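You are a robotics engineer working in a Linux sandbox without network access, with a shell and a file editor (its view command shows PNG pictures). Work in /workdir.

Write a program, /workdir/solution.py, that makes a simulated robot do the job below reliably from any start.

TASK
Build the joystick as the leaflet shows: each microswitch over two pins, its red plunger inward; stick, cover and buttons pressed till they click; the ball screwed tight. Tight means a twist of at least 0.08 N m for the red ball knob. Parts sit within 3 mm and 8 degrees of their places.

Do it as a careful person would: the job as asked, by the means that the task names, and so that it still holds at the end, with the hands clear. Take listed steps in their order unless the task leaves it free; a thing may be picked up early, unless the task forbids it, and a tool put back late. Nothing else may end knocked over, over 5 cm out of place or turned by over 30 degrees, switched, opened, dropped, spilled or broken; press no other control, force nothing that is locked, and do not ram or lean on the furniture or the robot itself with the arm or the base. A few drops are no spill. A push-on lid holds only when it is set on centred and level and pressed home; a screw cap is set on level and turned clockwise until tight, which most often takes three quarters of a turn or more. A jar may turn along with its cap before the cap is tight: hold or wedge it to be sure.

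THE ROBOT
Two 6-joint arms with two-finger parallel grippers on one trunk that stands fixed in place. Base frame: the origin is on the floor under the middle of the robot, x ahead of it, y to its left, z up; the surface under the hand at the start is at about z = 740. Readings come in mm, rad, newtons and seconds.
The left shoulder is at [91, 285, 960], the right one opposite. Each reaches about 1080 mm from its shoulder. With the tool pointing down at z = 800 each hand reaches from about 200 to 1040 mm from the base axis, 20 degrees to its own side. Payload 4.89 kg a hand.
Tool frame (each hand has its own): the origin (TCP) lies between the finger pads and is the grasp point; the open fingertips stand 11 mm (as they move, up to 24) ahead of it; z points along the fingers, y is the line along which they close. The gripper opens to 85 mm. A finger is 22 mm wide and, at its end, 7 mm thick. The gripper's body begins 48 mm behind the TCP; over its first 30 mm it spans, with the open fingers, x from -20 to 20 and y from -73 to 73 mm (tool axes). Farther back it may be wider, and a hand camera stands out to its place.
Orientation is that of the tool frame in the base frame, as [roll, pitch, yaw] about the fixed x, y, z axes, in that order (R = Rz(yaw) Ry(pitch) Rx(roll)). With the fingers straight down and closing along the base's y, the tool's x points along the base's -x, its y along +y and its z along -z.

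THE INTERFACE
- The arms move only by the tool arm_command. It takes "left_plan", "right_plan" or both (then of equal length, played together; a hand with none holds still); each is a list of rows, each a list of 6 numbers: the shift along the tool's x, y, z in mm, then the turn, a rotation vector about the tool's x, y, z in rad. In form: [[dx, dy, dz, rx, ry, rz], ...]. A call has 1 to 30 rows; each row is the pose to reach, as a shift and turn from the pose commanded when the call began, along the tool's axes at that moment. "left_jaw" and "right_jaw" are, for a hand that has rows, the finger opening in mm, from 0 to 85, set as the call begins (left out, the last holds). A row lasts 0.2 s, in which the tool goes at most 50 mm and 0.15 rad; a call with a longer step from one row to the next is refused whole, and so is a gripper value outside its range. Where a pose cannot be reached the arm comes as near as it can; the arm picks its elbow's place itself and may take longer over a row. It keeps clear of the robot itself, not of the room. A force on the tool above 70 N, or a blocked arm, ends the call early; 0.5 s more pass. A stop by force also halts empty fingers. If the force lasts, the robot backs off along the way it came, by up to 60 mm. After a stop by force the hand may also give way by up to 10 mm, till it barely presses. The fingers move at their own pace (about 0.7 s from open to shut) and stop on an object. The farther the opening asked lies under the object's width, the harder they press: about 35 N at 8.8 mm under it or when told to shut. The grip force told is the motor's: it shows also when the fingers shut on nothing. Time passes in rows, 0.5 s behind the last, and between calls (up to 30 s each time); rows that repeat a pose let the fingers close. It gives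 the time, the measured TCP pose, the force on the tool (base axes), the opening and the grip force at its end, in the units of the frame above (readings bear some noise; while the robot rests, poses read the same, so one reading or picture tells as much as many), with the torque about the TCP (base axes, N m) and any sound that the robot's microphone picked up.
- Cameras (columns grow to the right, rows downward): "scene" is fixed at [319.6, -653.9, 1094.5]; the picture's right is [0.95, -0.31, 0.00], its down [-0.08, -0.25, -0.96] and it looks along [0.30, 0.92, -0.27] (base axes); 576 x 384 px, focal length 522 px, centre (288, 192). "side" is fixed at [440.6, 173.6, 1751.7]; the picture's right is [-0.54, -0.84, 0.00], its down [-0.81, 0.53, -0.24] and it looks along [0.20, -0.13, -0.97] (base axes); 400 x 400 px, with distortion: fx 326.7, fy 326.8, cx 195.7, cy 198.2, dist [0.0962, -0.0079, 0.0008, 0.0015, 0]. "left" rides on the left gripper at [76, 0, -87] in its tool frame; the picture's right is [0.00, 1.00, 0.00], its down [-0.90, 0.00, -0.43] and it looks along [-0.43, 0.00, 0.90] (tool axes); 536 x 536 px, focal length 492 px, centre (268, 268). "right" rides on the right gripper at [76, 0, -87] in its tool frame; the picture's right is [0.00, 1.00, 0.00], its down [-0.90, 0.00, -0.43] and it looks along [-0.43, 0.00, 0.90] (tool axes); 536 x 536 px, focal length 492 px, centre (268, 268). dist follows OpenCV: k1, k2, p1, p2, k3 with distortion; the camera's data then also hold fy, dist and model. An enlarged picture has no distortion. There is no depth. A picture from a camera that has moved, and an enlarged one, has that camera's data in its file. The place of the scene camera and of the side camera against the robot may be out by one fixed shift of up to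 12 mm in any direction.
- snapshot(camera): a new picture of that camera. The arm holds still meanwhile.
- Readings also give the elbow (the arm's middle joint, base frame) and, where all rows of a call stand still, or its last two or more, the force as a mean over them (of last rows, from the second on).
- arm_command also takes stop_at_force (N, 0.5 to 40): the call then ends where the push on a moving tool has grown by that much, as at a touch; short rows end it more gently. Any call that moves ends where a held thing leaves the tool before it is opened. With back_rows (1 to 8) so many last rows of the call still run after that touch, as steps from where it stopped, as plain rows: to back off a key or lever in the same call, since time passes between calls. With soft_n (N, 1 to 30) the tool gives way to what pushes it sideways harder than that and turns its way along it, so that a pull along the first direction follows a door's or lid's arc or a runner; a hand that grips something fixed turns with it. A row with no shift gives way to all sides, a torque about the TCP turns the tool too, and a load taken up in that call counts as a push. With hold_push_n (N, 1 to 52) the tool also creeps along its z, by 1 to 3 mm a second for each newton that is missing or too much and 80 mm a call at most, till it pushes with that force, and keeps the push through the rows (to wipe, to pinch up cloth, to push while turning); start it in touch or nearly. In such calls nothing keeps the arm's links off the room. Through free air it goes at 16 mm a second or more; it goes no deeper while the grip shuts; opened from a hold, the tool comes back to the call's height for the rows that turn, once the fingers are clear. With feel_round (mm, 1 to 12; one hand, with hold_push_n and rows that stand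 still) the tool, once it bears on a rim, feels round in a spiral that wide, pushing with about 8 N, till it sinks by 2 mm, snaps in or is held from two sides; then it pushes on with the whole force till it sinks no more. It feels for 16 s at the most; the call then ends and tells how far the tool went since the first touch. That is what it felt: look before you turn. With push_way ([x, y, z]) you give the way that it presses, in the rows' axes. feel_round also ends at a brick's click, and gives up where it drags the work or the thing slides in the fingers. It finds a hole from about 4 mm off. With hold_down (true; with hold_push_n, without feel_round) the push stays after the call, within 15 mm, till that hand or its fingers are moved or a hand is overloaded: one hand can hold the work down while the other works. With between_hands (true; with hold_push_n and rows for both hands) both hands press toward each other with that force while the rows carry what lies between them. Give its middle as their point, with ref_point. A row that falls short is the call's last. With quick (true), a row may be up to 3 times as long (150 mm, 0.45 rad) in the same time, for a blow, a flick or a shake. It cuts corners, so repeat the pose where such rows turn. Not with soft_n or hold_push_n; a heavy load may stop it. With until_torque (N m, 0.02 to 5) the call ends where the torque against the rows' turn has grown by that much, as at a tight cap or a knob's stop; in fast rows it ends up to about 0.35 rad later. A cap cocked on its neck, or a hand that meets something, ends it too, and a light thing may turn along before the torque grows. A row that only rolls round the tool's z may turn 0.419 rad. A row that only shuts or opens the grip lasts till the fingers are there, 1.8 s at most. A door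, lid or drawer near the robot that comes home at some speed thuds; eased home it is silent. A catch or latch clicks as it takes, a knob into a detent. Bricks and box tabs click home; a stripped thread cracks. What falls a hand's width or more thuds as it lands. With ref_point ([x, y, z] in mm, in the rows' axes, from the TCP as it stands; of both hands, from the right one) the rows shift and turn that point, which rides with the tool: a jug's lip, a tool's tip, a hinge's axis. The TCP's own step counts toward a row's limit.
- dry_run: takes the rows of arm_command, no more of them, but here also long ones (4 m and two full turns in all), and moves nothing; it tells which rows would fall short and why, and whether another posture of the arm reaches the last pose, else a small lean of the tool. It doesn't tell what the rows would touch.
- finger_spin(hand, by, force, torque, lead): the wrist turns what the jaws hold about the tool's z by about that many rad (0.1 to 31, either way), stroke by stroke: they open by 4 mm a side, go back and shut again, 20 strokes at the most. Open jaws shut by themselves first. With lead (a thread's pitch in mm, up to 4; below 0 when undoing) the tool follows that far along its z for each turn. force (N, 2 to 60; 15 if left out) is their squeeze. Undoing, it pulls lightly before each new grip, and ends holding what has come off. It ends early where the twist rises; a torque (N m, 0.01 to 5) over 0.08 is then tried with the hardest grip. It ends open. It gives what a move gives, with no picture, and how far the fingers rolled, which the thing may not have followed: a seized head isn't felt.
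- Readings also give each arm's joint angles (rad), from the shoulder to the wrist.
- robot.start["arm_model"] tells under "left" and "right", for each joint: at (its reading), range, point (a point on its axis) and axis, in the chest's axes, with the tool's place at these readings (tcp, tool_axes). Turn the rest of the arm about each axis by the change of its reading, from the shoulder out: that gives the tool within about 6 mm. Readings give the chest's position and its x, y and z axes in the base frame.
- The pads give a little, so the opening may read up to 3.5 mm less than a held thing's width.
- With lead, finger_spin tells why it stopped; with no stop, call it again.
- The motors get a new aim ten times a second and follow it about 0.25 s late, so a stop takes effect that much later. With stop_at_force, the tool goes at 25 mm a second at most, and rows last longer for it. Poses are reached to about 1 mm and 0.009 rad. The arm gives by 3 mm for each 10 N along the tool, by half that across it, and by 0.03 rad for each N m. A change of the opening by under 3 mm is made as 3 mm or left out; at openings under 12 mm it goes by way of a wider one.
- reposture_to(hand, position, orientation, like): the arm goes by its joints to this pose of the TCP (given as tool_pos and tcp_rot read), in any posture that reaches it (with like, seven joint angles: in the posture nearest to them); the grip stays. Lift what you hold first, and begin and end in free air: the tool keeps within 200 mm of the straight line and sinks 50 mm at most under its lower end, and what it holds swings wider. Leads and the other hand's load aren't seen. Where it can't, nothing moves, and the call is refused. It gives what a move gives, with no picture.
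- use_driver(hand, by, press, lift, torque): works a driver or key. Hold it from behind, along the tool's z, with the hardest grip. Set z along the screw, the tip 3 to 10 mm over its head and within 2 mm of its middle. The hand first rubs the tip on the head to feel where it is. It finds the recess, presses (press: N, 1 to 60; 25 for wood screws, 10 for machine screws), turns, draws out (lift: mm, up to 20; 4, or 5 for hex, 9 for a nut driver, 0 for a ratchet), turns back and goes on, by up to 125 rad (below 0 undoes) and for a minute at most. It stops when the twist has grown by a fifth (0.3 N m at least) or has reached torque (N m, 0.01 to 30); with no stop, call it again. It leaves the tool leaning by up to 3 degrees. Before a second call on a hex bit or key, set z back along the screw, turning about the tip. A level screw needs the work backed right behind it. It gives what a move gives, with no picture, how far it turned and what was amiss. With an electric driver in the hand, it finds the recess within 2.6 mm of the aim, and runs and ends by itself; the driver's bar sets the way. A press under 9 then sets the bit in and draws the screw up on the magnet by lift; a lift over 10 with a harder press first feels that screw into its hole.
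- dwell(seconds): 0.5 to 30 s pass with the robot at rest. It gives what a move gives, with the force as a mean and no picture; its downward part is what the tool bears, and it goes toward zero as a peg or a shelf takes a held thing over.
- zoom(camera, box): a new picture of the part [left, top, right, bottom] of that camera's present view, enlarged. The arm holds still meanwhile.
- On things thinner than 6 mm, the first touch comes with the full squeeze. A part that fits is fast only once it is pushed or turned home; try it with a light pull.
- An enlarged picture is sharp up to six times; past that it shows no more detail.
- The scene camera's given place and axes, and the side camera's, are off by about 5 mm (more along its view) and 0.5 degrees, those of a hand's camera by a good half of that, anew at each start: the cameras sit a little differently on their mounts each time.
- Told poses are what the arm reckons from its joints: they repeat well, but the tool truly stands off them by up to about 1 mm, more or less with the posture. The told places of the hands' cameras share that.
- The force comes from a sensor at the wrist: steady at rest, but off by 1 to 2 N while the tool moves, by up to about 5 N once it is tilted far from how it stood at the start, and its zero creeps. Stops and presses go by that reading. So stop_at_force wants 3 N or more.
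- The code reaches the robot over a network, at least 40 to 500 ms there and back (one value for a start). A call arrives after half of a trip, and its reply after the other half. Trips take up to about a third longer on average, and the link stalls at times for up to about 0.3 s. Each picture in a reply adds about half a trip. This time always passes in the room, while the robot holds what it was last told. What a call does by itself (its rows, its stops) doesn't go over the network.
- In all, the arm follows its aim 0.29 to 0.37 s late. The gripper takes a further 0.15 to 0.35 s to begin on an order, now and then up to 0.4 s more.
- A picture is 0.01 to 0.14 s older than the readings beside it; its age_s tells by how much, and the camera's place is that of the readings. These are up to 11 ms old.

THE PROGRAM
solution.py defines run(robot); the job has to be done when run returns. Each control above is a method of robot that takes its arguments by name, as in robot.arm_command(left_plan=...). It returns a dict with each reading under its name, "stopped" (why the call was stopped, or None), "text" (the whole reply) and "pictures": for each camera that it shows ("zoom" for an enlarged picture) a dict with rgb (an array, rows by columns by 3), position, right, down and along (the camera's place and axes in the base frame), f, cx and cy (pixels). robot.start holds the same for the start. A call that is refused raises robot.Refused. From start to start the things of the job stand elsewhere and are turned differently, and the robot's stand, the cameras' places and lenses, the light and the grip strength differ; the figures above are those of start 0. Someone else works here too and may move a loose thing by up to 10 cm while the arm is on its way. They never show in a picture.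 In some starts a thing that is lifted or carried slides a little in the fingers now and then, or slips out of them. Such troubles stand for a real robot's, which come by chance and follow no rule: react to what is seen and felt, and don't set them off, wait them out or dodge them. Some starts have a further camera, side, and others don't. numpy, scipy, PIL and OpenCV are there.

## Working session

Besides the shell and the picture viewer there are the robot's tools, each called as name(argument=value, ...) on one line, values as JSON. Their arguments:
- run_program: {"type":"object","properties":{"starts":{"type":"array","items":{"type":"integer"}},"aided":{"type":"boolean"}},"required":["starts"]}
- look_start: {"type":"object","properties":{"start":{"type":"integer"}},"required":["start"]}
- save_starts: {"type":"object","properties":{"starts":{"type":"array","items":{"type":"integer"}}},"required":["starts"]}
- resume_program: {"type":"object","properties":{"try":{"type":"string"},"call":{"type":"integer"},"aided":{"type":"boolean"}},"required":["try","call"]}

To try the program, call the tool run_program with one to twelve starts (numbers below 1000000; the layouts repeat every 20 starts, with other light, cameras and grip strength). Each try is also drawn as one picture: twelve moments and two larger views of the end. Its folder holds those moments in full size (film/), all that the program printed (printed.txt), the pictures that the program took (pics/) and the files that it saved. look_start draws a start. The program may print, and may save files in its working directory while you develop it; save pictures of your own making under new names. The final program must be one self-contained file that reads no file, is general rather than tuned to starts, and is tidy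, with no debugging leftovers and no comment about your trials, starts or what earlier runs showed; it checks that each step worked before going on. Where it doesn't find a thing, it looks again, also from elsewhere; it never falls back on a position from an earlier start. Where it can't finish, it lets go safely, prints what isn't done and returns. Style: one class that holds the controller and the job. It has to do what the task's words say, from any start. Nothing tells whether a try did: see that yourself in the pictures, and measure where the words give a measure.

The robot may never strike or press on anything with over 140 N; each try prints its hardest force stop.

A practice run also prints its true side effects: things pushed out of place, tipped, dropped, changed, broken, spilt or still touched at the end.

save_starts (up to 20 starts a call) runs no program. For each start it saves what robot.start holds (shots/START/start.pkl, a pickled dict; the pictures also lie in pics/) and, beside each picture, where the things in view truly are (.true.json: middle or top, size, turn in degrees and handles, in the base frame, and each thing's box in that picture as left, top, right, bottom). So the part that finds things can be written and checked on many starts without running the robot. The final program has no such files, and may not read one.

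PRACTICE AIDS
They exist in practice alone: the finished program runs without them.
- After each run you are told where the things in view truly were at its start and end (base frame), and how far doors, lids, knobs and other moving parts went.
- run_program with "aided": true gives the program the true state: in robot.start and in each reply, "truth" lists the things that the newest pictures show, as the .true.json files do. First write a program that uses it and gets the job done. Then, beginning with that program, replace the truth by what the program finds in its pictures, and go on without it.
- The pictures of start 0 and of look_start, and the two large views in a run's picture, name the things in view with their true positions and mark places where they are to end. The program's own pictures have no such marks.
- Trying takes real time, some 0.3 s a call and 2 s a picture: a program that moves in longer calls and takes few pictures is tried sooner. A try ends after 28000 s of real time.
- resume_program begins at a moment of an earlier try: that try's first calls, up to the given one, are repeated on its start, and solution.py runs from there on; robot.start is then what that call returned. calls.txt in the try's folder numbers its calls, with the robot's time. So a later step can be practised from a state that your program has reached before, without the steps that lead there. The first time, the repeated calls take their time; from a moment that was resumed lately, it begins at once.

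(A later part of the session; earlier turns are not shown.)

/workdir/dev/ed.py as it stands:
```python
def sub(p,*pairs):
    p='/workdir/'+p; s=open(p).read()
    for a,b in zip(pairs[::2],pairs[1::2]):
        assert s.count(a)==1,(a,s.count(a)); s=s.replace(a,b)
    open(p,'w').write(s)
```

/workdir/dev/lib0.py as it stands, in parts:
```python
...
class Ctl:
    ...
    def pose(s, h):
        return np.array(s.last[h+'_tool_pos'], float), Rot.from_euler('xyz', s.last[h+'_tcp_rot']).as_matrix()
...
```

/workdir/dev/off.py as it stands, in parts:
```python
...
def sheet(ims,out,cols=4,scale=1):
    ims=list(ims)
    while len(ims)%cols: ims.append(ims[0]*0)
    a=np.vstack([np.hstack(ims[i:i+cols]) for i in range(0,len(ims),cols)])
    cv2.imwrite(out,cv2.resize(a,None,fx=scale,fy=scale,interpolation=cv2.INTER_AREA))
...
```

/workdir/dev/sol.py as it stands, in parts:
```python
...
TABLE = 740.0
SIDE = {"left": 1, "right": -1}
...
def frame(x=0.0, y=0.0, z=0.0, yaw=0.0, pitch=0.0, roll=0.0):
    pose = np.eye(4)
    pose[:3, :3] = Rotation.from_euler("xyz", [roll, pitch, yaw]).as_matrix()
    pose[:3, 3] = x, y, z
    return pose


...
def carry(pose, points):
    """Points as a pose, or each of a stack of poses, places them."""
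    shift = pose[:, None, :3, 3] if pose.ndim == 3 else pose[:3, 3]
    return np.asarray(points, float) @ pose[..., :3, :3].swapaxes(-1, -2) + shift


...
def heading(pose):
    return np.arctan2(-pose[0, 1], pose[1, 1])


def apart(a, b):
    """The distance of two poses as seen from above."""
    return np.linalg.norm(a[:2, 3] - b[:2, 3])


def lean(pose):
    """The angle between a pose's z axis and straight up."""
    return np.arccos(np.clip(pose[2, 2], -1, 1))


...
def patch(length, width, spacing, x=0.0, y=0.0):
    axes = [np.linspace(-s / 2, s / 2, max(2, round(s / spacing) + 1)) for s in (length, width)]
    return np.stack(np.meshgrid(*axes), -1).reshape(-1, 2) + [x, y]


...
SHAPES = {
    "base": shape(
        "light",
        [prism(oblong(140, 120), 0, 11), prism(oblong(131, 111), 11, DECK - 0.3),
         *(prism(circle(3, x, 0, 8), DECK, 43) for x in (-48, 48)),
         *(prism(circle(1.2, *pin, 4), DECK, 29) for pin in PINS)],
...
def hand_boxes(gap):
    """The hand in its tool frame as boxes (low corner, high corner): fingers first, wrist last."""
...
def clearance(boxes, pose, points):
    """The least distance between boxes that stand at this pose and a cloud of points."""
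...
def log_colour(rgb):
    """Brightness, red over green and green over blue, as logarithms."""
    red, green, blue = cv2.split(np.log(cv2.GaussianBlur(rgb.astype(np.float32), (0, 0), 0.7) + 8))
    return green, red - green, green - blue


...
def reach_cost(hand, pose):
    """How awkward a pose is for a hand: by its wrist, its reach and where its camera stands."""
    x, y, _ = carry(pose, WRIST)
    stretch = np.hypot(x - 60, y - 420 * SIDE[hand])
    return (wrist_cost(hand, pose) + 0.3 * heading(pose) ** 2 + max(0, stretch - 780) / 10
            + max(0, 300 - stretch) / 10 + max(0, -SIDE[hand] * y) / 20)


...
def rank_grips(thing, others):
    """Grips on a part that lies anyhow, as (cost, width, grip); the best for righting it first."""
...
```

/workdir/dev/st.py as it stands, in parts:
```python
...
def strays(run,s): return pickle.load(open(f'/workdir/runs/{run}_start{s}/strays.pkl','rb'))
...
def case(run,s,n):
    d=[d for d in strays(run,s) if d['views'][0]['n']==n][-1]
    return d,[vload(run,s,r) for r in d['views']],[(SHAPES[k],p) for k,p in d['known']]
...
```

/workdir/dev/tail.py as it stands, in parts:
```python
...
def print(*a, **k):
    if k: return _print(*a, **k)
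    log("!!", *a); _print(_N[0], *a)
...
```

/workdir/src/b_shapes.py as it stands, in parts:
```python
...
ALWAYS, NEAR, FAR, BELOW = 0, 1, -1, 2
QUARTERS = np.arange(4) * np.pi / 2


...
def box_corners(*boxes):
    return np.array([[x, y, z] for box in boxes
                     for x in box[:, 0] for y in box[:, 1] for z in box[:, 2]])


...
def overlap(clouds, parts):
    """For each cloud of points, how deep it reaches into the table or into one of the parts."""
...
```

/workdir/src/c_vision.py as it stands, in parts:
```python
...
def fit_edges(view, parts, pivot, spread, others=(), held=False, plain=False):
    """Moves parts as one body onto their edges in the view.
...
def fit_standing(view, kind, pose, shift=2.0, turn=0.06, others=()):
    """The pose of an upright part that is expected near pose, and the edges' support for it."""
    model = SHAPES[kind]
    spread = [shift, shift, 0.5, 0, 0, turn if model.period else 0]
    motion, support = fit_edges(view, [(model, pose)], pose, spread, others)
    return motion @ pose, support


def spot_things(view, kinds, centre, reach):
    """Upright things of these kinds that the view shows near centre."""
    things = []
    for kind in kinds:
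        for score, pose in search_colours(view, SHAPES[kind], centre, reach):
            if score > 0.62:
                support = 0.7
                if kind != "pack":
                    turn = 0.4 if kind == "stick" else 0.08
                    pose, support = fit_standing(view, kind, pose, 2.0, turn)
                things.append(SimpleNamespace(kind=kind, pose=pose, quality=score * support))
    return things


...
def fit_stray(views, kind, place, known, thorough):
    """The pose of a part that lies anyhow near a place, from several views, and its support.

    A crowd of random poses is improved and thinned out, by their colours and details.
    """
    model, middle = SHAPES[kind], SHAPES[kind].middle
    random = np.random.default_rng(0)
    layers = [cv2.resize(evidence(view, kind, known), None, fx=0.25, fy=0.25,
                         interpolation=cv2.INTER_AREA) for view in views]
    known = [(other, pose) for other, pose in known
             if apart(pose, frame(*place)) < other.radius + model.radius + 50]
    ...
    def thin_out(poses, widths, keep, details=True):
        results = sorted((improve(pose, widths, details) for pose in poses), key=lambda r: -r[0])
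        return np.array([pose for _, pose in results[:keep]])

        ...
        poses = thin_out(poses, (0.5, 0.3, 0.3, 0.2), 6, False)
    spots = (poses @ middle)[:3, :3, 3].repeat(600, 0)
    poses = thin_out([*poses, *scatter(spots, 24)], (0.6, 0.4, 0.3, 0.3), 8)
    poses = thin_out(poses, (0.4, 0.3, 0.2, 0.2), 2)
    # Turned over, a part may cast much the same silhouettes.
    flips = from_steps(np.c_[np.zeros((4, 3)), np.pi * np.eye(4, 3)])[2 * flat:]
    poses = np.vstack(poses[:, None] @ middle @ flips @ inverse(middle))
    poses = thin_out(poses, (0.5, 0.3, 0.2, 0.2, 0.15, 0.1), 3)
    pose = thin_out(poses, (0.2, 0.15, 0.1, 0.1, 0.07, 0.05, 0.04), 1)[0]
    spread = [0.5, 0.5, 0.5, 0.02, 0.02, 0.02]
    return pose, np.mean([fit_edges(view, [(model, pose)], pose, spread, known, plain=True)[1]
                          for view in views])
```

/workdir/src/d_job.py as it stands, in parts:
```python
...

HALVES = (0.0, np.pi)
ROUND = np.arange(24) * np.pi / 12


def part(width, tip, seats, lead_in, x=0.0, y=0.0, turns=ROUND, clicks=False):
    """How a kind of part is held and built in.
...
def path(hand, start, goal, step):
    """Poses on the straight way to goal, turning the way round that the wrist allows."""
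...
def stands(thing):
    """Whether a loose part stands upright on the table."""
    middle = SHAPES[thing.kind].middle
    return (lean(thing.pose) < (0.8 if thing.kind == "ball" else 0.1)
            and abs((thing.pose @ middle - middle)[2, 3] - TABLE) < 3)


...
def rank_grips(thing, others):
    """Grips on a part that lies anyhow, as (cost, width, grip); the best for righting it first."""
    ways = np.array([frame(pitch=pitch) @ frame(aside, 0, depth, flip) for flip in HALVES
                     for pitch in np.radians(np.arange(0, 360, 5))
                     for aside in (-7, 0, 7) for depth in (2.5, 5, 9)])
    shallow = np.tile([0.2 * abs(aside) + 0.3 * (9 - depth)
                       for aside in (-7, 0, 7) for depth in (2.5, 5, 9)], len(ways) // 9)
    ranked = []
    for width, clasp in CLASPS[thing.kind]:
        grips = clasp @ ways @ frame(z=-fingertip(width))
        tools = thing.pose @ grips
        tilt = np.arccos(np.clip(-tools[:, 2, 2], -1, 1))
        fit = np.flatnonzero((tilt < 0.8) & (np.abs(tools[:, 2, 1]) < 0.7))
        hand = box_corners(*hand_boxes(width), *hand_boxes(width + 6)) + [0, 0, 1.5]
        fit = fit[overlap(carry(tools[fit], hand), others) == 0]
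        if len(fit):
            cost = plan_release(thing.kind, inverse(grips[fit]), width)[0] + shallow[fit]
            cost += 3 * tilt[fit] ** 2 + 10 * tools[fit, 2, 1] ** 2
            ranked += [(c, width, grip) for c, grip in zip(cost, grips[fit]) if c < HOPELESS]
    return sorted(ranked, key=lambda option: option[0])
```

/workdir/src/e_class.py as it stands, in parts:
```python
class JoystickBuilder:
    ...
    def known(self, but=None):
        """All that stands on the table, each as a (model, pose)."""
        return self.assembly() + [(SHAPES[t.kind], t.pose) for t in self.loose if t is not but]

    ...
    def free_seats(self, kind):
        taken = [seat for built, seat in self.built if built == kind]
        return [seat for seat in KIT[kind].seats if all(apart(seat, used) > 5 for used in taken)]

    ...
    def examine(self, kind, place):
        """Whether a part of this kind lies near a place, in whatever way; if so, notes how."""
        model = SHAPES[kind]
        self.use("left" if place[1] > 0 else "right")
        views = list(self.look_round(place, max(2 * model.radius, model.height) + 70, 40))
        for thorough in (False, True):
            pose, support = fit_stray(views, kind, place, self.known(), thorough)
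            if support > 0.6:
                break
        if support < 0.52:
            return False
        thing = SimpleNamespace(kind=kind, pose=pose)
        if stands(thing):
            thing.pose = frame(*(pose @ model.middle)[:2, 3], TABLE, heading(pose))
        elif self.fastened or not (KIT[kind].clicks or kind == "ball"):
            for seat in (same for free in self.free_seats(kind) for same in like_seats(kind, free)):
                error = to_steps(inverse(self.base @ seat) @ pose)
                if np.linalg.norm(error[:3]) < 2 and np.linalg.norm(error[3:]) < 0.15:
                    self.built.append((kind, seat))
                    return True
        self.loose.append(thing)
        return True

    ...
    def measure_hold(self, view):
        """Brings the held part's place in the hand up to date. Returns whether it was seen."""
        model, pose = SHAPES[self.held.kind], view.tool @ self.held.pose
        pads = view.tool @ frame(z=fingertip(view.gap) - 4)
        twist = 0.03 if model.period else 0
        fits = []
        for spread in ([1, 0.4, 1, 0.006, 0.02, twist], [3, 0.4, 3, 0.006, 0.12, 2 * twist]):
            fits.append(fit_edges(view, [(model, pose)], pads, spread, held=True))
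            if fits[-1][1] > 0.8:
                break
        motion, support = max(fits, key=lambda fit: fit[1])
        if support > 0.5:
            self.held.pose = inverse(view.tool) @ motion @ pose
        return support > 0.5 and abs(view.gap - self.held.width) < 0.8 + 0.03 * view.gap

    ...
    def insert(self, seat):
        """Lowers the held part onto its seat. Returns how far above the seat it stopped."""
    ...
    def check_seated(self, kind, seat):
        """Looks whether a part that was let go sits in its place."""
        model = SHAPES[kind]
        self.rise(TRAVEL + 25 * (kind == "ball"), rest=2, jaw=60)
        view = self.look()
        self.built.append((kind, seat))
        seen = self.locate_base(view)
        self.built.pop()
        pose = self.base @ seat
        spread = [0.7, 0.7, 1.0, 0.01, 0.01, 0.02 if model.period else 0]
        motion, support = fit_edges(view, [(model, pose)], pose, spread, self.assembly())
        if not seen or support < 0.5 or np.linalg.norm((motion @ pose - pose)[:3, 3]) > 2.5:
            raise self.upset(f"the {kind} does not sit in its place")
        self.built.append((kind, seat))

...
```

```bash
cd /workdir/dev; OMP_NUM_THREADS=1 python3 - <<'E'
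from st import *
d,V,K=case('014',14,143)
ims=[]
def ramp(values, start, end): return np.clip((values - start) / (end - start), 0, 1)
for view,(px,py) in zip(V,[(270,275),(270,260),(270,270)]):
    light, red, yellow = (c - np.float32(w) for c, w in zip(log_colour(view.rgb), view.wood))
    cool = -(0.16 * red + 0.25 * yellow) / 0.088
    wood = ramp(cool, 0.65, 0.4) * ramp(red, 0.2, 0.1) * ramp(yellow, 0.25, 0.13)
    weight = wood * (view.hidden == 0)
    total, count = (cv2.blur(cv2.blur(image, (91, 91)), (91, 91)) for image in (light * weight, weight))
    print(total[py,px],count[py,px])
    ims+=[cv2.cvtColor((a*255).clip(0,255).astype(np.uint8),8) for a in (wood,1+total/(count+.02),1+light)]
sheet(ims,'/tmp/m.png',3,.5)
E
```

```text
-0.1944221 0.17149003
-0.25604144 0.33232722
-0.2914852 0.2504762
```

View /tmp/m.png

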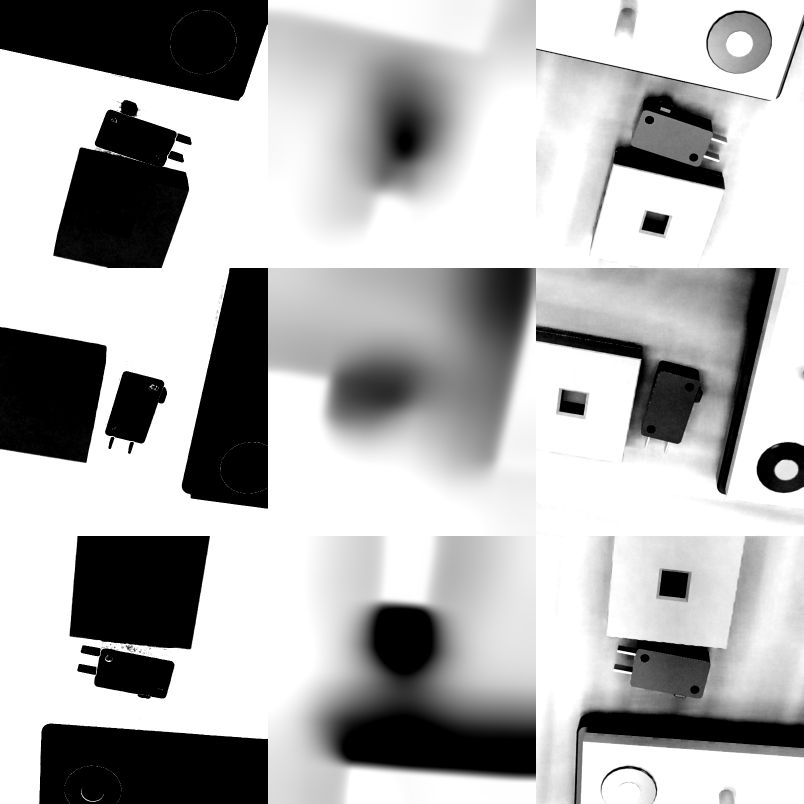

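```bash
cd /workdir; grep -n "PLAN cover" -A12 runs/014_start16/log.txt | head -16 | cut -c1-230; echo; grep -n "stick does not sit" -B26 runs/014_start15/log.txt | cut -c1-210 | head -40
```

```text
234:PLAN cover lean 33 ('right', 44, 12, 'tilt 9')
235-206 t446 r arm 7 {'right_jaw': 56.0} pos [703.3, -57.0, 872.0] y77 tilt9 err [0.6, 0.3, 2.0] F [-0.3, -0.6, 0.7] Tz -0.02 gap 56.4  
236-207 t448 r arm 3  pos [703.4, -56.7, 867.6] y77 tilt9 err [0.8, 0.1, 0.8] F [0.5, -1.0, 0.6] Tz 0.0 gap 56.4  
237-208 t449 r arm 2  pos [702.6, -56.0, 868.1] y77 tilt9 err [0.7, 0.9, 1.3] F [0.0, -1.2, 0.0] Tz 0.0 gap 56.4  
238-209 t450 r arm 2  pos [701.9, -56.9, 867.9] y77 tilt9 err [0.0, 0.6, 1.1] F [-0.2, -0.5, 0.2] Tz 0.01 gap 56.4  
239-210 t455 r arm 16 {'stop_at_force': 6.0} pos [700.7, -50.3, 825.8] y76 tilt9 err [0.7, 0.6, 5.2] F [-0.4, -1.0, 2.4] Tz -0.02 gap 56.4 stopped in row 16 (right hand): TOUCH 
240-211 t456 r arm 5  pos [701.7, -57.9, 866.3] y76 tilt8 err [-0.2, -0.4, -0.5] F [0.0, -0.8, -0.3] Tz -0.03 gap 56.4  
241-!! Mishap: the fingers missed the cover.
242-212 t458 r arm 1  pos [701.7, -58.1, 869.8] y76 tilt8 err [-0.2, -0.6, -0.2] F [-0.7, -0.8, 0.1] Tz -0.03 gap 56.4  
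243-213 t461 r arm 15 {'left_jaw': 85.0, 'right_jaw': 85.0} pos [578.6, -199.5, 1145.5] y-0 tilt15 err [-0.9, 0.4, -0.3] F [-0.8, -0.9, 0.0] Tz -0.03 gap 85.3  
244-216 t472 r arm 7 {'left_jaw': 85.0, 'right_jaw': 85.0} pos [450.5, -129.5, 1027.4] y-0 tilt15 err [-0.8, 0.6, -0.3] F [-0.1, -0.5, 0.4] Tz -0.02 gap 85.3  
245-219 t478 r arm 9 {'left_jaw': 85.0, 'right_jaw': 85.0} pos [720.9, -130.5, 1027.7] y-0 tilt15 err [-0.4, -0.4, -0.0] F [-1.2, 0.5, -0.4] Tz 0.0 gap 85.3  
246-222 t487 r arm 11 {'left_jaw': 85.0, 'right_jaw': 85.0} pos [460.0, -329.3, 1027.4] y-0 tilt15 err [-1.3, 0.8, -0.3] F [-0.3, -1.1, 0.4] Tz -0.05 gap 85.3  
--
256:PLAN cover lean 29 ('right', 44, 12, 'tilt 5')
257-235 t521 r arm 7 {'right_jaw': 56.0} pos [702.5, -53.0, 869.5] y76 tilt5 err [-0.3, -0.3, -0.5] F [-0.4, -1.3, 0.0] Tz -0.02 gap 56.4  

266-   fit 259 stick 1  [-0.99 -0.64 0.15 | 0.000 -0.000 -0.156] sup 0.92
267-260 t754 r arm 1 {'right_jaw': 22.0} pos [503.5, -55.3, 869.8] y14 tilt0 err [0.0, -0.8, -0.2] F [-0.5, 0.4, 0.5] Tz -0.04 gap 22.0  
268-261 t755 r arm 3  pos [503.5, -55.5, 847.6] y14 tilt0 err [0.0, -1.0, -0.6] F [-0.1, 0.5, 0.8] Tz -0.01 gap 22.0  
269-   fit 262 stick 1  [-0.09 -0.32 -0.27 | 0.000 -0.000 -0.003] sup 0.90
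270-263 t757 r arm 2  pos [502.7, -54.5, 847.7] y14 tilt0 err [-0.6, -0.6, -0.5] F [-0.1, 1.1, 0.8] Tz -0.02 gap 22.0  
271-264 t759 r arm 2  pos [503.7, -54.4, 847.8] y14 tilt0 err [-0.2, -0.3, -0.4] F [-0.6, 1.0, 0.6] Tz -0.02 gap 22.0  
272-265 t763 r arm 15 {'stop_at_force': 6.0} pos [504.2, -54.3, 805.0] y14 tilt0 err [0.3, -0.2, 0.3] F [-0.3, 0.6, 0.6] Tz 0.0 gap 22.0  
273-266 t764 r arm 1 {'right_jaw': 0.0} pos [504.1, -54.3, 805.0] y14 tilt0 err [0.2, -0.2, 0.3] F [-0.8, 0.7, 1.0] Tz 0.0 gap 9.9  
274-267 t766 r arm 3  pos [503.5, -54.4, 846.2] y14 tilt0 err [-0.4, -0.3, -0.1] F [-0.5, 1.0, -1.0] Tz -0.03 gap 9.9  
275-268 t768 r arm 6  pos [649.7, -47.6, 846.2] y17 tilt0 err [-0.1, -0.8, -0.1] F [-1.1, 0.0, -0.1] Tz -0.04 gap 9.9  
276-   fit 270 stick 1 held [0.51 0.23 -0.67 | 0.002 -0.007 -0.002] sup 0.83
277-   fit 269 base 5  [0.28 -1.48 -0.20 | 0.000 0.000 -0.006] sup 0.76
278--- insert [] wall 797
279-271 t771 r arm 2  pos [648.9, -48.4, 846.2] y16 tilt0 err [-0.1, -1.2, -0.1] F [-0.7, 0.8, 0.0] Tz -0.03 gap 9.9  
280-272 t772 r arm 2  pos [648.8, -47.1, 846.0] y16 tilt0 err [-0.3, -0.9, -0.3] F [-0.7, 0.5, 0.2] Tz -0.02 gap 9.9  
281-273 t775 r arm 5 {'stop_at_force': 6.0} pos [649.1, -46.8, 827.4] y16 tilt0 err [-0.0, -0.6, 0.3] F [-0.7, 0.6, 0.8] Tz -0.01 gap 9.9  
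282-274 t777 r arm 8 {'stop_at_force': 6.0} pos [648.8, -47.2, 824.7] y16 tilt0 err [-0.3, -1.0, 8.1] F [-1.4, 0.6, 1.5] Tz -0.01 gap 9.9 stopped in row 6 (right hand): TOUCH 
283-   -> insert 7.07
284-275 t780 r arm 10 {'hold_push_n': 20} pos [649.6, -46.6, 818.1] y16 tilt0 err [0.5, -0.4, -6.6] F [-1.4, -0.6, 19.4] Tz -0.02 gap 9.9  ['heard: snap']
285-276 t781 r arm 3  pos [649.4, -46.5, 818.1] y16 tilt0 err [-0.2, 0.1, 0.0] F [1.4, -1.0, 3.1] Tz -0.01 gap 9.9  
286-277 t783 r arm 1 {'right_jaw': 17.9} pos [649.3, -46.5, 818.1] y16 tilt0 err [-0.3, 0.1, 0.0] F [-0.5, 0.8, 1.1] Tz -0.01 gap 17.6  
287-278 t786 r arm 8  pos [648.9, -47.0, 863.2] y16 tilt0 err [-0.7, -0.5, -0.8] F [-0.5, 0.6, -0.1] Tz -0.06 gap 17.6  
288--- check_seated ['stick'] wall 812
289-279 t788 r arm 3 {'right_jaw': 60.0} pos [649.2, -46.8, 869.6] y16 tilt1 err [-0.4, -0.3, -0.4] F [-1.0, 1.0, 0.0] Tz -0.03 gap 60.1  
290-   fit 280 base 6  [-0.14 -0.06 0.06 | -0.000 -0.000 0.001] sup 0.75
291-   fit 280 stick 1  [-0.98 -0.08 2.50 | -0.007 0.019 -0.000] sup 0.92
292:!! Mishap: the stick does not sit in its place.
```

```bash
cd /workdir; grep -E "^(INJECT|STRAY|PLAN|RELEASE|!!|   TILT)" runs/014_start8/log.txt | tr -s ' ' | cut -c1-120 | sed -n '75,125p'
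```

```text
STRAY 524 stick [ 722. -102. 747.] -> [721.8 -98.3 747.3] lean 97 sup 0.83
PLAN stick lean 97 ('right', 10, 12, 'tilt 7')
RELEASE stick lean 98 tool 2 [723. -94. 771.]
STRAY 542 stick [ 722. -102. 747.] -> [721.9 -98.4 746.9] lean 98 sup 0.79
PLAN stick lean 98 ('right', 10, 12, 'tilt 6')
RELEASE stick lean 97 tool 2 [723. -96. 771.]
STRAY 560 stick [ 722. -102. 747.] -> [721.9 -99. 747.8] lean 96 sup 0.78
PLAN stick lean 96 ('right', 10, 12, 'tilt 6')
RELEASE stick lean 97 tool 2 [724. -96. 772.]
 TILT steel stick [723.0, -99.0, 748.0] 96
STRAY 578 stick [ 722. -102. 748.] -> [722.5 -98.3 747.6] lean 96 sup 0.79
PLAN stick lean 96 ('right', 10, 12, 'tilt 6')
RELEASE stick lean 97 tool 2 [724. -97. 771.]
STRAY 596 stick [ 722. -102. 748.] -> [721.9 -98.8 747.7] lean 96 sup 0.82
PLAN stick lean 96 ('right', 10, 12, 'tilt 26')
RELEASE stick lean 0 tool 70 [ 720. -114. 790.]
STRAY 616 stick [722. -90. 781.] -> [ 794.1 -102.8 795.7] lean 96 sup 0.35
STRAY 616 stick [722. -90. 781.] thorough -> [ 792.7 -104.5 800.9] lean 94 sup 0.35
!! Mishap: the stick is not where it was set down.
STRAY 638 stick [720. -90. 754.] -> [721.1 -90.3 777.5] lean 0 sup 0.99
!! Mishap: the cover does not go in.
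RELEASE cover lean 0 tool 0 [552. 281. 798.]
STRAY 761 cover [554. 288. 764.] -> [552. 282.5 763.7] lean 0 sup 1.00
INJECT slip ball 5 6
!! Mishap: the ball slipped out.
 TILT red ball knob [703.0, -9.0, 756.0] 61
STRAY 888 ball [702. -8. 758.] -> [702.8 -8.5 756.2] lean 61 sup 0.95
PLAN ball lean 61 ('right', 34, 6, 'tilt 14')
RELEASE ball lean 5 tool 70 [ 706. -145. 760.]
STRAY 906 ball [ 709. -126. 760.] -> [ 708.3 -128. 758.9] lean 179 sup 0.48
STRAY 906 ball [ 709. -126. 760.] thorough -> [ 708.3 -128. 758.8] lean 179 sup 0.49
!! Mishap: the ball is not where it was set down.
STRAY 928 ball [ 710. -128. 758.] -> [ 708.2 -127.7 758.8] lean 179 sup 0.48
STRAY 928 ball [ 710. -128. 758.] thorough -> [ 708.1 -127.7 758.6] lean 178 sup 0.48
STRAY 935 ball [866. 22. 758.] -> [903.2 34.6 822.1] lean 134 sup 0.00
STRAY 935 ball [866. 22. 758.] thorough -> [903.8 52.8 823.2] lean 53 sup 0.00
!! Mishap: no ball is to be seen.
STRAY 957 ball [ 708. -126. 758.] -> [ 708.3 -127.8 758.8] lean 178 sup 0.46
STRAY 957 ball [ 708. -126. 758.] thorough -> [ 708.3 -127.8 758.8] lean 179 sup 0.47
STRAY 964 ball [866. 24. 758.] -> [899.4 24.6 823.9] lean 128 sup 0.00
STRAY 964 ball [866. 24. 758.] thorough -> [900.3 -8.8 817.6] lean 85 sup 0.00
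!! Mishap: no ball is to be seen.
STRAY 986 ball [ 708. -126. 758.] -> [ 708.2 -127.8 758.8] lean 179 sup 0.46
STRAY 986 ball [ 708. -126. 758.] thorough -> [ 708.3 -127.7 758.8] lean 179 sup 0.46
STRAY 993 ball [866. 24. 758.] -> [899.9 7.3 819.8] lean 91 sup 0.00
STRAY 993 ball [866. 24. 758.] thorough -> [891.9 -12.9 822.9] lean 101 sup 0.00
!! Mishap: no ball is to be seen.
STRAY 1015 ball [ 708. -126. 758.] -> [ 708.4 -127.9 758.8] lean 179 sup 0.45
STRAY 1015 ball [ 708. -126. 758.] thorough -> [ 708.4 -127.9 758.7] lean 180 sup 0.46
STRAY 1022 ball [866. 22. 758.] -> [906.2 -11.2 821.8] lean 85 sup 0.00
STRAY 1022 ball [866. 22. 758.] thorough -> [897.4 6.7 819.3] lean 93 sup 0.00
```

```bash
cd /workdir; grep -n "cover does not go in" -B44 runs/014_start8/log.txt | cut -c1-200 | sed 's/^[0-9]*-//' | head -50; grep -E "^(STRAY|!!)" runs/014_start15/log.txt | tr -s ' ' | sed -n '20,32p'
```

```text
   fit 703 base 7  [0.09 -0.21 -0.01 | -0.000 -0.000 -0.009] sup 0.89
-- insert [] wall 1508
704 t1681 l arm 5  pos [613.2, 69.4, 899.8] y90 tilt0 err [0.2, 0.1, 0.1] F [-0.4, -0.4, -1.5] Tz -0.04 gap 43.9  
705 t1686 l arm 19 {'stop_at_force': 6.0} pos [613.8, 69.8, 827.7] y90 tilt0 err [0.8, 0.5, 0.2] F [-0.7, 0.0, -1.3] Tz -0.03 gap 43.9  
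706 t1687 l arm 2  pos [613.7, 69.8, 827.6] y90 tilt0 err [1.3, 0.9, 0.1] F [-0.6, 0.0, -1.5] Tz -0.04 gap 43.9  
707 t1688 l arm 2  pos [612.2, 69.0, 827.9] y90 tilt0 err [0.3, 0.5, 0.4] F [-1.0, -0.2, -1.4] Tz -0.04 gap 43.9  
708 t1690 l arm 2  pos [613.2, 68.8, 827.4] y90 tilt0 err [0.6, 0.0, -0.1] F [-0.8, -0.1, -1.0] Tz -0.04 gap 43.9  
709 t1692 l arm 9 {'stop_at_force': 6.0} pos [613.3, 68.7, 822.7] y90 tilt0 err [0.7, -0.1, 8.2] F [-0.3, -0.2, -1.8] Tz -0.03 gap 43.9 stopped in row 7 (left hand): TOUCH 
   -> insert 7.24
710 t1695 l arm 10 {'hold_push_n': 20} pos [613.6, 69.0, 816.0] y91 tilt0 err [1.0, 0.2, -6.7] F [-5.9, 2.4, 17.9] Tz 0.1 gap 43.9  
711 t1698 l arm 10 {'hold_push_n': 27} pos [613.4, 68.3, 809.6] y90 tilt0 err [-0.2, -0.7, 1.7] F [-9.0, 3.7, 27.3] Tz -0.09 gap 43.9  
712 t1700 l arm 10 {'hold_push_n': 34} pos [613.5, 68.2, 809.6] y90 tilt0 err [0.1, -0.1, 12.3] F [-9.5, 4.3, 33.1] Tz -0.07 gap 43.9  
713 t1702 l arm 5  pos [612.9, 68.5, 809.7] y90 tilt0 err [-0.6, 0.3, 0.1] F [-0.1, -0.6, 0.2] Tz -0.07 gap 43.9  
714 t1704 l arm 5  pos [612.5, 68.8, 903.3] y90 tilt0 err [-1.0, 0.6, 0.1] F [-0.8, -0.1, -1.5] Tz -0.05 gap 43.9  
715 t1706 l arm 4  pos [612.0, 135.3, 903.4] y91 tilt0 err [-0.4, 1.0, 0.2] F [-1.1, -0.5, -1.4] Tz -0.04 gap 43.9  
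   fit 716 cover 1 held [-2.36 0.16 -3.53 | -0.007 -0.014 -0.021] sup 0.39
   fit 716 cover 1 held [-0.62 -0.01 -5.85 | 0.000 -0.001 -0.017] sup 0.67
   fit 716 base 7  [-0.02 0.43 0.03 | -0.000 0.000 0.012] sup 0.89
-- insert [] wall 1536
717 t1708 l arm 5  pos [613.5, 69.7, 903.5] y90 tilt1 err [0.0, 1.0, 0.3] F [-0.8, -0.3, -1.1] Tz -0.05 gap 43.9  
718 t1713 l arm 21 {'stop_at_force': 6.0} pos [613.0, 69.1, 821.9] y90 tilt1 err [-0.5, 0.4, 0.3] F [-0.7, -0.1, -1.0] Tz -0.03 gap 43.9  
719 t1714 l arm 2  pos [613.1, 69.1, 822.1] y90 tilt1 err [-0.7, 0.7, 0.5] F [-0.7, -0.1, -1.0] Tz -0.03 gap 43.9  
720 t1716 l arm 2  pos [614.0, 68.6, 821.6] y90 tilt1 err [-0.1, 0.5, -0.0] F [-1.0, 0.0, -0.8] Tz -0.03 gap 43.9  
721 t1717 l arm 2  pos [614.1, 68.5, 821.7] y90 tilt1 err [0.4, 0.3, 0.1] F [-0.9, -0.1, -1.0] Tz -0.03 gap 43.9  
722 t1719 l arm 9 {'stop_at_force': 6.0} pos [613.5, 68.3, 811.1] y90 tilt0 err [-0.2, 0.1, 2.5] F [-1.8, -0.6, 3.8] Tz -0.06 gap 43.9  
   -> insert 1.46
723 t1722 l arm 10 {'hold_push_n': 20} pos [613.7, 68.1, 810.9] y90 tilt0 err [-0.0, -0.1, 2.3] F [-5.2, 1.5, 18.0] Tz -0.11 gap 43.9  
724 t1725 l arm 10 {'hold_push_n': 27} pos [613.7, 68.1, 809.7] y90 tilt0 err [0.0, 0.0, 6.9] F [-6.5, 2.1, 25.1] Tz -0.1 gap 43.9  
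725 t1728 l arm 10 {'hold_push_n': 34} pos [613.8, 68.0, 809.7] y90 tilt0 err [0.1, -0.1, 11.3] F [-9.1, 3.4, 35.1] Tz -0.19 gap 43.9  
726 t1730 l arm 6  pos [613.6, 68.3, 810.2] y90 tilt1 err [-0.2, 0.3, 0.5] F [-0.7, -0.2, -1.1] Tz -0.05 gap 43.9  
727 t1732 l arm 5  pos [613.2, 68.5, 898.7] y90 tilt1 err [-0.6, 0.5, 1.3] F [-1.3, -0.2, -1.4] Tz -0.05 gap 43.9  
728 t1733 l arm 4  pos [612.7, 133.9, 898.2] y90 tilt1 err [-0.4, 0.2, 0.8] F [-0.8, -0.6, -1.3] Tz -0.03 gap 43.9  
   fit 729 cover 1 held [0.02 -0.01 -0.12 | 0.001 -0.005 0.000] sup 0.66
   fit 729 cover 1 held [0.02 -0.01 -0.12 | 0.001 -0.005 0.000] sup 0.66
   fit 729 base 7  [0.05 0.46 -0.05 | -0.000 -0.000 -0.012] sup 0.91
-- insert [] wall 1570
730 t1736 l arm 5  pos [613.5, 69.2, 898.5] y90 tilt0 err [-0.4, 0.4, 1.1] F [-0.3, -0.3, -1.1] Tz -0.03 gap 43.9  
731 t1740 l arm 19 {'stop_at_force': 6.0} pos [613.8, 69.2, 822.3] y90 tilt0 err [-0.1, 0.4, 0.8] F [-0.7, -0.3, -1.0] Tz -0.05 gap 43.9  
732 t1743 l arm 9 {'stop_at_force': 6.0} pos [613.9, 68.8, 811.0] y90 tilt0 err [-0.0, 0.0, 2.5] F [-1.6, -1.2, 1.7] Tz 0.06 gap 43.9  
   -> insert 1.53
733 t1746 l arm 10 {'hold_push_n': 20} pos [614.0, 68.6, 810.7] y90 tilt0 err [0.1, -0.2, 2.2] F [-2.7, 0.2, 19.6] Tz 0.1 gap 43.9  
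734 t1749 l arm 10 {'hold_push_n': 27} pos [613.9, 69.0, 809.7] y90 tilt0 err [-0.1, 0.4, 7.8] F [-7.5, 2.8, 26.7] Tz 0.03 gap 43.9  
735 t1752 l arm 10 {'hold_push_n': 34} pos [614.0, 68.9, 809.7] y90 tilt0 err [0.1, -0.1, 12.0] F [-6.8, 2.5, 32.8] Tz 0.12 gap 43.9  
736 t1753 l arm 5  pos [613.1, 68.7, 809.6] y90 tilt0 err [-0.9, -0.2, -0.1] F [0.3, -2.2, -0.3] Tz -0.05 gap 43.9  
798:!! Mishap: the cover does not go in.
STRAY 298 stick [ 914. -474. 754.] -> [ 925. -514.8 749.7] lean 102 sup 0.16
STRAY 298 stick [ 914. -474. 754.] thorough -> [ 909.7 -495.6 750.5] lean 101 sup 0.14
STRAY 304 stick [ 526. -532. 754.] -> [ 535.8 -581.4 757.4] lean 114 sup 0.06
STRAY 304 stick [ 526. -532. 754.] thorough -> [ 542.5 -559.6 749.1] lean 101 sup 0.20
STRAY 310 stick [ 624. -472. 754.] -> [ 612.4 -530.6 760.8] lean 114 sup 0.06
STRAY 310 stick [ 624. -472. 754.] thorough -> [ 638.8 -502.8 749.4] lean 102 sup 0.21
STRAY 316 stick [649. -47. 760.] -> [648. -58.7 777.9] lean 101 sup 0.36
STRAY 316 stick [649. -47. 760.] thorough -> [648.4 -46.6 797.5] lean 3 sup 0.49
STRAY 322 stick [ 560. -468. 754.] -> [ 596.9 -524.7 756. ] lean 104 sup 0.00
STRAY 322 stick [ 560. -468. 754.] thorough -> [ 547.8 -503.4 747.3] lean 99 sup 0.21
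STRAY 328 stick [398. -10. 754.] -> [360.1 -1.4 790.5] lean 113 sup 0.18
STRAY 328 stick [398. -10. 754.] thorough -> [362.5 -3. 793.2] lean 103 sup 0.22
!! Mishap: no stick is to be seen.
```

```bash
cd /workdir; grep -n "cover does not go in" -B56 runs/014_start8/log.txt | cut -c1-180 | sed 's/^[0-9]*-//' | head -13; echo ....; awk '/STRAY 761/{f=1} f' runs/014_start8/log.txt | grep -v "^SURVEY" | cut -c1-180 | sed -n '1,40p' | grep -E "fit|insert|push|snap"; echo; for d in runs/012_start* runs/014_start7; do grep -A14 "cover 1 held" $d/log.txt | grep -E "hold_push" | cut -c1-170 | head -3; done
```

```text
693 t1661 l arm 11 {'left_jaw': 56.0} pos [502.7, 273.4, 869.8] y-23 tilt0 err [1.4, 0.9, -0.2] F [-0.7, -1.0, 0.1] Tz -0.04 gap 56.3  
   fit 694 cover 1  [2.17 -0.65 -0.37 | -0.000 0.000 0.009] sup 0.73
695 t1667 l arm 23 {'left_jaw': 56.0} pos [502.8, 273.4, 869.8] y158 tilt0 err [1.7, 0.4, -0.2] F [-0.5, -1.1, -0.3] Tz -0.03 gap 56.3  
696 t1669 l arm 5  pos [502.5, 273.6, 817.5] y157 tilt0 err [1.4, 0.6, -0.3] F [-0.7, -0.5, 0.1] Tz -0.04 gap 56.3  
   fit 697 cover 1  [-0.08 -0.02 -0.42 | 0.000 0.000 0.000] sup 0.76
698 t1671 l arm 2  pos [501.4, 273.4, 817.5] y157 tilt0 err [1.5, 0.8, -0.3] F [-0.5, -0.4, -0.1] Tz -0.04 gap 56.3  
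699 t1673 l arm 6 {'stop_at_force': 6.0} pos [501.5, 273.5, 800.9] y157 tilt0 err [1.6, 0.9, 0.1] F [-0.6, -0.8, -0.2] Tz -0.04 gap 56.3  
700 t1674 l arm 1 {'left_jaw': 34.0} pos [501.5, 273.5, 800.9] y157 tilt0 err [1.6, 0.9, 0.1] F [-0.6, -0.3, 0.7] Tz -0.07 gap 43.9  
701 t1676 l arm 5  pos [501.1, 273.4, 899.5] y157 tilt0 err [1.2, 0.8, -0.2] F [-0.9, -0.3, -1.9] Tz -0.04 gap 43.9  
702 t1679 l arm 11  pos [610.0, 134.8, 899.5] y93 tilt0 err [0.4, 0.1, -0.2] F [-1.2, 0.1, -1.1] Tz -0.03 gap 43.9  
   fit 703 cover 1 held [-0.48 0.05 3.26 | 0.000 -0.002 -0.036] sup 0.69
   fit 703 cover 1 held [-0.49 0.05 3.26 | 0.000 -0.002 -0.036] sup 0.68
   fit 703 base 7  [0.09 -0.21 -0.01 | -0.000 -0.000 -0.009] sup 0.89
....
   fit 767 cover 1  [-1.77 0.03 -0.36 | 0.000 -0.000 0.006] sup 0.99
   fit 770 cover 1  [-0.47 -0.06 -0.31 | 0.000 -0.000 0.001] sup 0.96
   fit 776 cover 1 held [-0.40 0.13 0.33 | 0.002 -0.002 0.000] sup 0.83
   fit 776 base 7  [0.72 1.03 -0.44 | -0.000 -0.000 0.005] sup 0.88
-- insert [] wall 1691
   -> insert 1.8
784 t1870 l arm 10 {'hold_push_n': 20} pos [613.9, 69.7, 813.5] y-87 tilt0 err [0.0, -0.2, 2.2] F [-6.1, -0.3, 19.0] Tz -0.12 gap 43.9  
785 t1872 l arm 10 {'hold_push_n': 27} pos [613.7, 69.9, 809.9] y-87 tilt0 err [-0.2, 0.2, 4.9] F [-8.3, 3.7, 26.2] Tz -0.07 gap 43.9  ['heard: snap']
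   fit 790 base 8  [0.47 -0.71 0.60 | -0.000 -0.000 -0.009] sup 0.83
   fit 790 cover 1  [0.07 -0.11 0.00 | -0.004 -0.002 -0.001] sup 0.97
   fit 792 button 1  [-0.07 -0.67 -0.97 | -0.000 0.000 -0.000] sup 0.91
   fit 792 button 1  [5.81 4.96 0.16 | -0.000 -0.000 -0.000] sup 0.36
   fit 795 button 1  [0.20 0.11 -0.76 | -0.000 -0.000 -0.000] sup 0.86

290 t484 l arm 10 {'hold_push_n': 20} pos [541.2, -40.8, 814.5] y-85 err [1.0, -0.4, 1.5] F [-0.3, 1.6, 19.0] Tz -0.04 gap 44.1  
291 t487 l arm 10 {'hold_push_n': 27} pos [540.8, -41.4, 810.2] y-85 err [-0.4, -0.6, 4.2] F [-2.1, 2.5, 24.8] Tz 0.02 gap 44.1  ['heard: snap']
176 t294 l arm 10 {'hold_push_n': 20} pos [630.8, -70.5, 812.4] y-10 err [-0.1, -0.5, 1.8] F [-4.4, 2.7, 18.4] Tz -0.17 gap 44.0  
177 t297 l arm 10 {'hold_push_n': 27} pos [630.9, -69.9, 810.4] y-10 err [0.1, 0.6, 6.3] F [-6.3, 4.5, 26.4] Tz -0.01 gap 44.0  ['heard: snap']
151 t247 l arm 10 {'hold_push_n': 20} pos [701.5, -27.9, 813.5] y56 err [0.6, -0.5, 1.8] F [-1.7, 3.8, 18.0] Tz -0.03 gap 44.0  
152 t250 l arm 10 {'hold_push_n': 27} pos [701.3, -27.6, 810.3] y56 err [-0.2, 0.3, 4.9] F [-2.5, 4.5, 26.2] Tz -0.03 gap 44.0  ['heard: snap']
173 t365 l arm 10 {'hold_push_n': 20} pos [642.6, -7.2, 815.2] y-91 err [-1.0, -1.4, 1.7] F [-7.0, 1.1, 18.0] Tz -0.02 gap 44.0  
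174 t368 l arm 10 {'hold_push_n': 27} pos [642.1, -7.6, 810.3] y-91 err [-0.5, -0.4, 3.2] F [-9.0, 2.5, 27.3] Tz 0.03 gap 44.0  ['heard: snap']
236 t428 l arm 10 {'hold_push_n': 20} pos [608.8, 111.5, 813.6] y0 err [0.3, 0.1, -0.4] F [-3.7, 1.4, 18.3] Tz 0.12 gap 43.9  
237 t431 l arm 10 {'hold_push_n': 27} pos [609.0, 111.7, 810.6] y-0 err [0.2, 0.2, 5.2] F [-6.5, 3.0, 25.8] Tz -0.02 gap 43.9  ['heard: snap']
153 t253 l arm 10 {'hold_push_n': 20} pos [613.8, 68.6, 813.9] y93 err [-0.1, -0.6, 1.4] F [-3.5, 0.9, 19.4] Tz -0.03 gap 44.0  
154 t256 l arm 10 {'hold_push_n': 27} pos [613.4, 68.7, 809.8] y93 err [-0.4, 0.1, 4.6] F [-7.7, 3.5, 27.2] Tz -0.02 gap 44.0  ['heard: snap']
377 t879 l arm 10 {'hold_push_n': 20} pos [608.5, 109.3, 813.4] y0 tilt1 err [0.5, 0.1, -0.9] F [-0.2, 0.4, 19.2] Tz 0.02 gap 43.9  
378 t881 l arm 10 {'hold_push_n': 27} pos [608.5, 109.5, 810.3] y0 tilt1 err [0.0, 0.2, 5.5] F [-3.8, 0.7, 25.9] Tz 0.04 gap 43.9  ['heard: snap']
```

```bash
cd /workdir; grep -E "^SURVEY" runs/014_start8/log.txt | sed -n '3p' | cut -c1-420; grep -E "jaw': 0.0|RELEASE" runs/014_start8/log.txt | sed -n '1,8p' | cut -c1-150; cd dev; OMP_NUM_THREADS=1 python3 - <<'E'
from st import *
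S=[d for d in strays('014',8) if d['views'][0]['n']==211][-1]
K=[(SHAPES[k],p) for k,p in S['known']]
thing=SimpleNamespace(kind='stick',pose=S['P']); print(S['P'].round(2))
pts=np.vstack([carry(p,m.skin) for m,p in K]); far=S['known'][0][1][0,3]+180; print(far)
across, up = patch(400, 260, 20, thing.pose[1, 3], 130).T
wall=np.c_[far + 0.35 * up, across, TABLE + up]
for cost,w,g in rank_grips(thing,K)[:12]:
    tool=thing.pose@g
    print(round(cost,1),w,round(180-np.degrees(lean(tool))),round(np.degrees(heading(tool))),'room',clearance(hand_boxes(w+12),tool,pts).round(1),'wall',clearance(hand_boxes(w+12),tool,wall).round(1),[round(reach_cost(h,tool),1) for h in SIDE], clearance(hand_boxes(w+1),g,SHAPES['stick'].skin).round(1))
E
```

```text
SURVEY base [612.73  69.71] -86 [('washer', [592.0, -154.0], 1.0), ('holder', [612.0, -64.0], 1.0), ('plate', [692.0, 219.0], 1.0), ('ball', [730.0, 54.0], 1.0), ('cover', [501.0, 273.0], 0.99), ('button', [682.0, 355.0], 0.98), ('button', [492.0, 150.0], 0.89), ('pack', [574.0, -294.0], 0.68)] views 10 missing {'stick': 1}
152 t370 r arm 1 {'right_jaw': 0.0} pos [739.7, -25.5, 804.8] y37 tilt0 err [0.2, 0.0, 0.1] F [-0.9, 0.6, 0.8] Tz -0.02 gap 10.1  
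158 t384 r arm 1 {'right_jaw': 0.09999999999999964} pos [743.5, -112.3, 807.1] y-91 tilt67 err [-0.1, 0.4, -0.4] F [-1.6, 0.7, -3.9] Tz -0.2 gap 0.0  
RELEASE stick lean 99 tool 16 [713. -72. 771.]
202 t510 r arm 1 {'right_jaw': 0.0} pos [717.0, -96.5, 769.6] y-76 tilt6 err [0.3, -0.2, -0.4] F [-0.5, 0.2, 0.7] Tz 0.0 gap 10.1  
RELEASE stick lean 97 tool 2 [720. -96. 771.]
219 t548 r arm 1 {'right_jaw': 0.0} pos [720.8, -112.5, 768.2] y-78 tilt7 err [0.7, -0.7, -0.0] F [-0.6, 0.4, 0.9] Tz -0.01 gap 10.1  
RELEASE stick lean 97 tool 2 [ 723. -113.  769.]
RELEASE stick lean 99 tool 16 [715. -71. 771.]
[[ 4.0000e-02 -9.7000e-01  2.2000e-01  7.1135e+02]
 [-1.1000e-01 -2.3000e-01 -9.7000e-01 -6.2170e+01]
 [ 9.9000e-01  1.0000e-02 -1.2000e-01  7.5202e+02]
 [ 0.0000e+00  0.0000e+00  0.0000e+00  1.0000e+00]]
792.7346449334842
4.1 20 27 103 room 50.0 wall -38.7 [np.float64(31.0), np.float64(3.8)] 0.5
4.3 20 37 103 room 50.4 wall -48.4 [np.float64(36.6), np.float64(4.0)] 0.5
4.4 20 32 103 room 50.2 wall -43.9 [np.float64(33.9), np.float64(3.9)] 0.5
4.7 10 27 103 room 56.6 wall -39.3 [np.float64(32.7), np.float64(3.8)] -1.0
4.9 10 37 103 room 58.1 wall -49.3 [np.float64(38.4), np.float64(4.0)] -1.1
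5.0 10 32 103 room 57.7 wall -43.9 [np.float64(35.6), np.float64(3.9)] -1.0
5.3 10 42 103 room 58.5 wall -57.5 [np.float64(41.0), np.float64(4.1)] -1.3
5.5 10 27 103 room 58.0 wall -39.3 [np.float64(32.9), np.float64(3.8)] -1.0
5.5 10 27 103 room 64.4 wall -43.9 [np.float64(35.0), np.float64(3.9)] 0.6
5.7 10 28 102 room 50.9 wall -14.4 [np.float64(31.3), np.float64(3.8)] -1.5
5.7 10 37 103 room 58.8 wall -49.3 [np.float64(38.6), np.float64(4.0)] -0.3
5.7 10 37 103 room 65.7 wall -52.9 [np.float64(40.8), np.float64(4.1)] 0.6
```

```bash
cd /workdir; cat dev/ed.py; cp -r src /tmp/src_014; python3 - <<'E'
import sys; sys.path.insert(0,'dev')
from ed import sub
sub('src/b_shapes.py','''QUARTERS = np.arange(4) * np.pi / 2
''','''HALVES = np.arange(2) * np.pi
QUARTERS = np.arange(4) * np.pi / 2
ROUND = np.arange(24) * np.pi / 12
''')
sub('src/d_job.py','''HALVES = (0.0, np.pi)
ROUND = np.arange(24) * np.pi / 12


''','')
sub('src/c_vision.py','''        weight = wood * (view.hidden == 0)
        total, count = (cv2.blur(cv2.blur(image, (91, 91)), (91, 91))
                        for image in (light * weight, weight))
''','''        weight, window = wood * (view.hidden == 0), (2 * round(0.092 * view.f) + 1,) * 2
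        total, count = (cv2.blur(cv2.blur(image, window), window)
                        for image in (light * weight, weight))
''')
sub('src/c_vision.py','''            if score > 0.62:
                support = 0.7
                if kind != "pack":
                    turn = 0.4 if kind == "stick" else 0.08
                    pose, support = fit_standing(view, kind, pose, 2.0, turn)
                things.append(SimpleNamespace(kind=kind, pose=pose, quality=score * support))
''','''            if score > 0.62:
                support, turn = 0.7, 0.4 if kind == "stick" else 0.08
                if kind != "pack":
                    # Only its edges tell which way round the cover stands.
                    poses = [pose @ frame(yaw=yaw) for yaw in HALVES[:1 + (kind == "cover")]]
                    pose, support = best_fit(fit_standing(view, kind, p, 2.0, turn) for p in poses)
                things.append(SimpleNamespace(kind=kind, pose=pose, quality=score * support))
''')
sub('src/c_vision.py','''def spot_things(view''','''def best_fit(fits):
    return max(fits, key=lambda fit: fit[1])


def spot_things(view''')
sub('src/c_vision.py','''    """The pose of a part that lies anyhow near a place, from several views, and its support.
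''','''    """The pose of a part that lies anyhow near a place, from several views.
''')
sub('src/c_vision.py','''    pose = thin_out(poses, (0.2, 0.15, 0.1, 0.1, 0.07, 0.05, 0.04), 1)[0]
    spread = [0.5, 0.5, 0.5, 0.02, 0.02, 0.02]
    return pose, np.mean([fit_edges(view, [(model, pose)], pose, spread, known, plain=True)[1]
                          for view in views])
''','''    return thin_out(poses, (0.2, 0.15, 0.1, 0.1, 0.07, 0.05, 0.04), 1)[0]


def identify(views, kind, place, known, seats):
    """How a part lies near a place, upright, in one of seats or anyhow, and the views' support."""
    def judged(pose):
        parts, spread = [(SHAPES[kind], pose)], [0.5, 0.5, 0.5, 0.02, 0.02, 0.02]
        return pose, np.mean([fit_edges(view, parts, pose, spread, known, plain=True)[1]
                              for view in views])

    fit = judged(fit_stray(views, kind, place, known, False))
    if fit[1] < 0.7:
        guesses = [fit_standing(view, kind, seat, 1.5, 0.02, known)[0]
                   for view in views for seat in seats if apart(seat, frame(*place)) < 60]
        guesses += [thing.pose for view in views for thing in spot_things(view, [kind], place, 45)]
        fit = best_fit([fit, *(guess for guess in map(judged, guesses) if guess[1] > 0.7)])
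    if fit[1] < 0.7:
        fit = best_fit([fit, judged(fit_stray(views, kind, place, known, True))])
    return fit
''')
sub('src/e_class.py','''        for thorough in (False, True):
            pose, support = fit_stray(views, kind, place, self.known(), thorough)
            if support > 0.6:
                break
        if support < 0.52:
''','''        seats = [self.base @ seat for seat in self.free_seats(kind)]
        pose, support = identify(views, kind, place, self.known(), seats)
        if support < 0.52:
''')
sub('src/e_class.py','''np.linalg.norm(error[:3]) < 2 and np''','''np.linalg.norm(error[:3]) < 3 and np''')
sub('src/e_class.py','''        motion, support = max(fits, key=lambda fit: fit[1])
''','''        motion, support = best_fit(fits)
''')
sub('src/e_class.py','''        if not seen or support < 0.5 or np.linalg.norm((motion @ pose - pose)[:3, 3]) > 2.5:
''','''        found = motion @ pose
        if not seen or support < 0.5 or apart(found, pose) > 2.5 or abs(found - pose)[2, 3] > 4:
''')
sub('src/d_job.py','''        hand = box_corners(*hand_boxes(width), *hand_boxes(width + 6)) + [0, 0, 1.5]
        fit = fit[overlap(carry(tools[fit], hand), others) == 0]
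''','''        shut, opened = (box_corners(*hand_boxes(width + more)) + [0, 0, 1.5] for more in (1, 6))
        fit = fit[overlap(carry(tools[fit], np.r_[shut, opened]), others) == 0]
        fit = fit[overlap(carry(tools[fit], opened), [(SHAPES[thing.kind], thing.pose)]) == 0]
''')
E
grep -n "fit_stray" dev/*.py | cut -c1-140
```

```text
def sub(p,*pairs):
    p='/workdir/'+p; s=open(p).read()
    for a,b in zip(pairs[::2],pairs[1::2]):
        assert s.count(a)==1,(a,s.count(a)); s=s.replace(a,b)
    open(p,'w').write(s)
dev/mock.py:57:    sol.fit_stray=fs; sol.fit_edges=lambda *a,**k:(np.eye(4),.9)
dev/sol.py:696:def fit_stray(views, kind, place, known, thorough):
dev/sol.py:1189:            pose, support = fit_stray(views, kind, place, self.known(), thorough)
dev/st.py:1:"""st.py RUN START n [n..] : replays fit_stray calls (env FIT=1 refits, TH thorough) and draws them"""
dev/st.py:23:        if os.environ.get('FIT'): P,sup=fit_stray(V,d['kind'],d['place'],K,int(os.environ.get('TH',0)))
dev/t2.py:14:    P,s=fit_stray(V,d['kind'],place,K,int(os.environ.get('TH',0))); m=SHAPES[d['kind']]
dev/t4.py:9:    sol.overlap=guided; T,s=fit_stray(V,k,place,K); sol.overlap=ov
dev/tail.py:58:_fs = fit_stray
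dev/tail.py:59:def fit_stray(views, kind, place, known, thorough):
```

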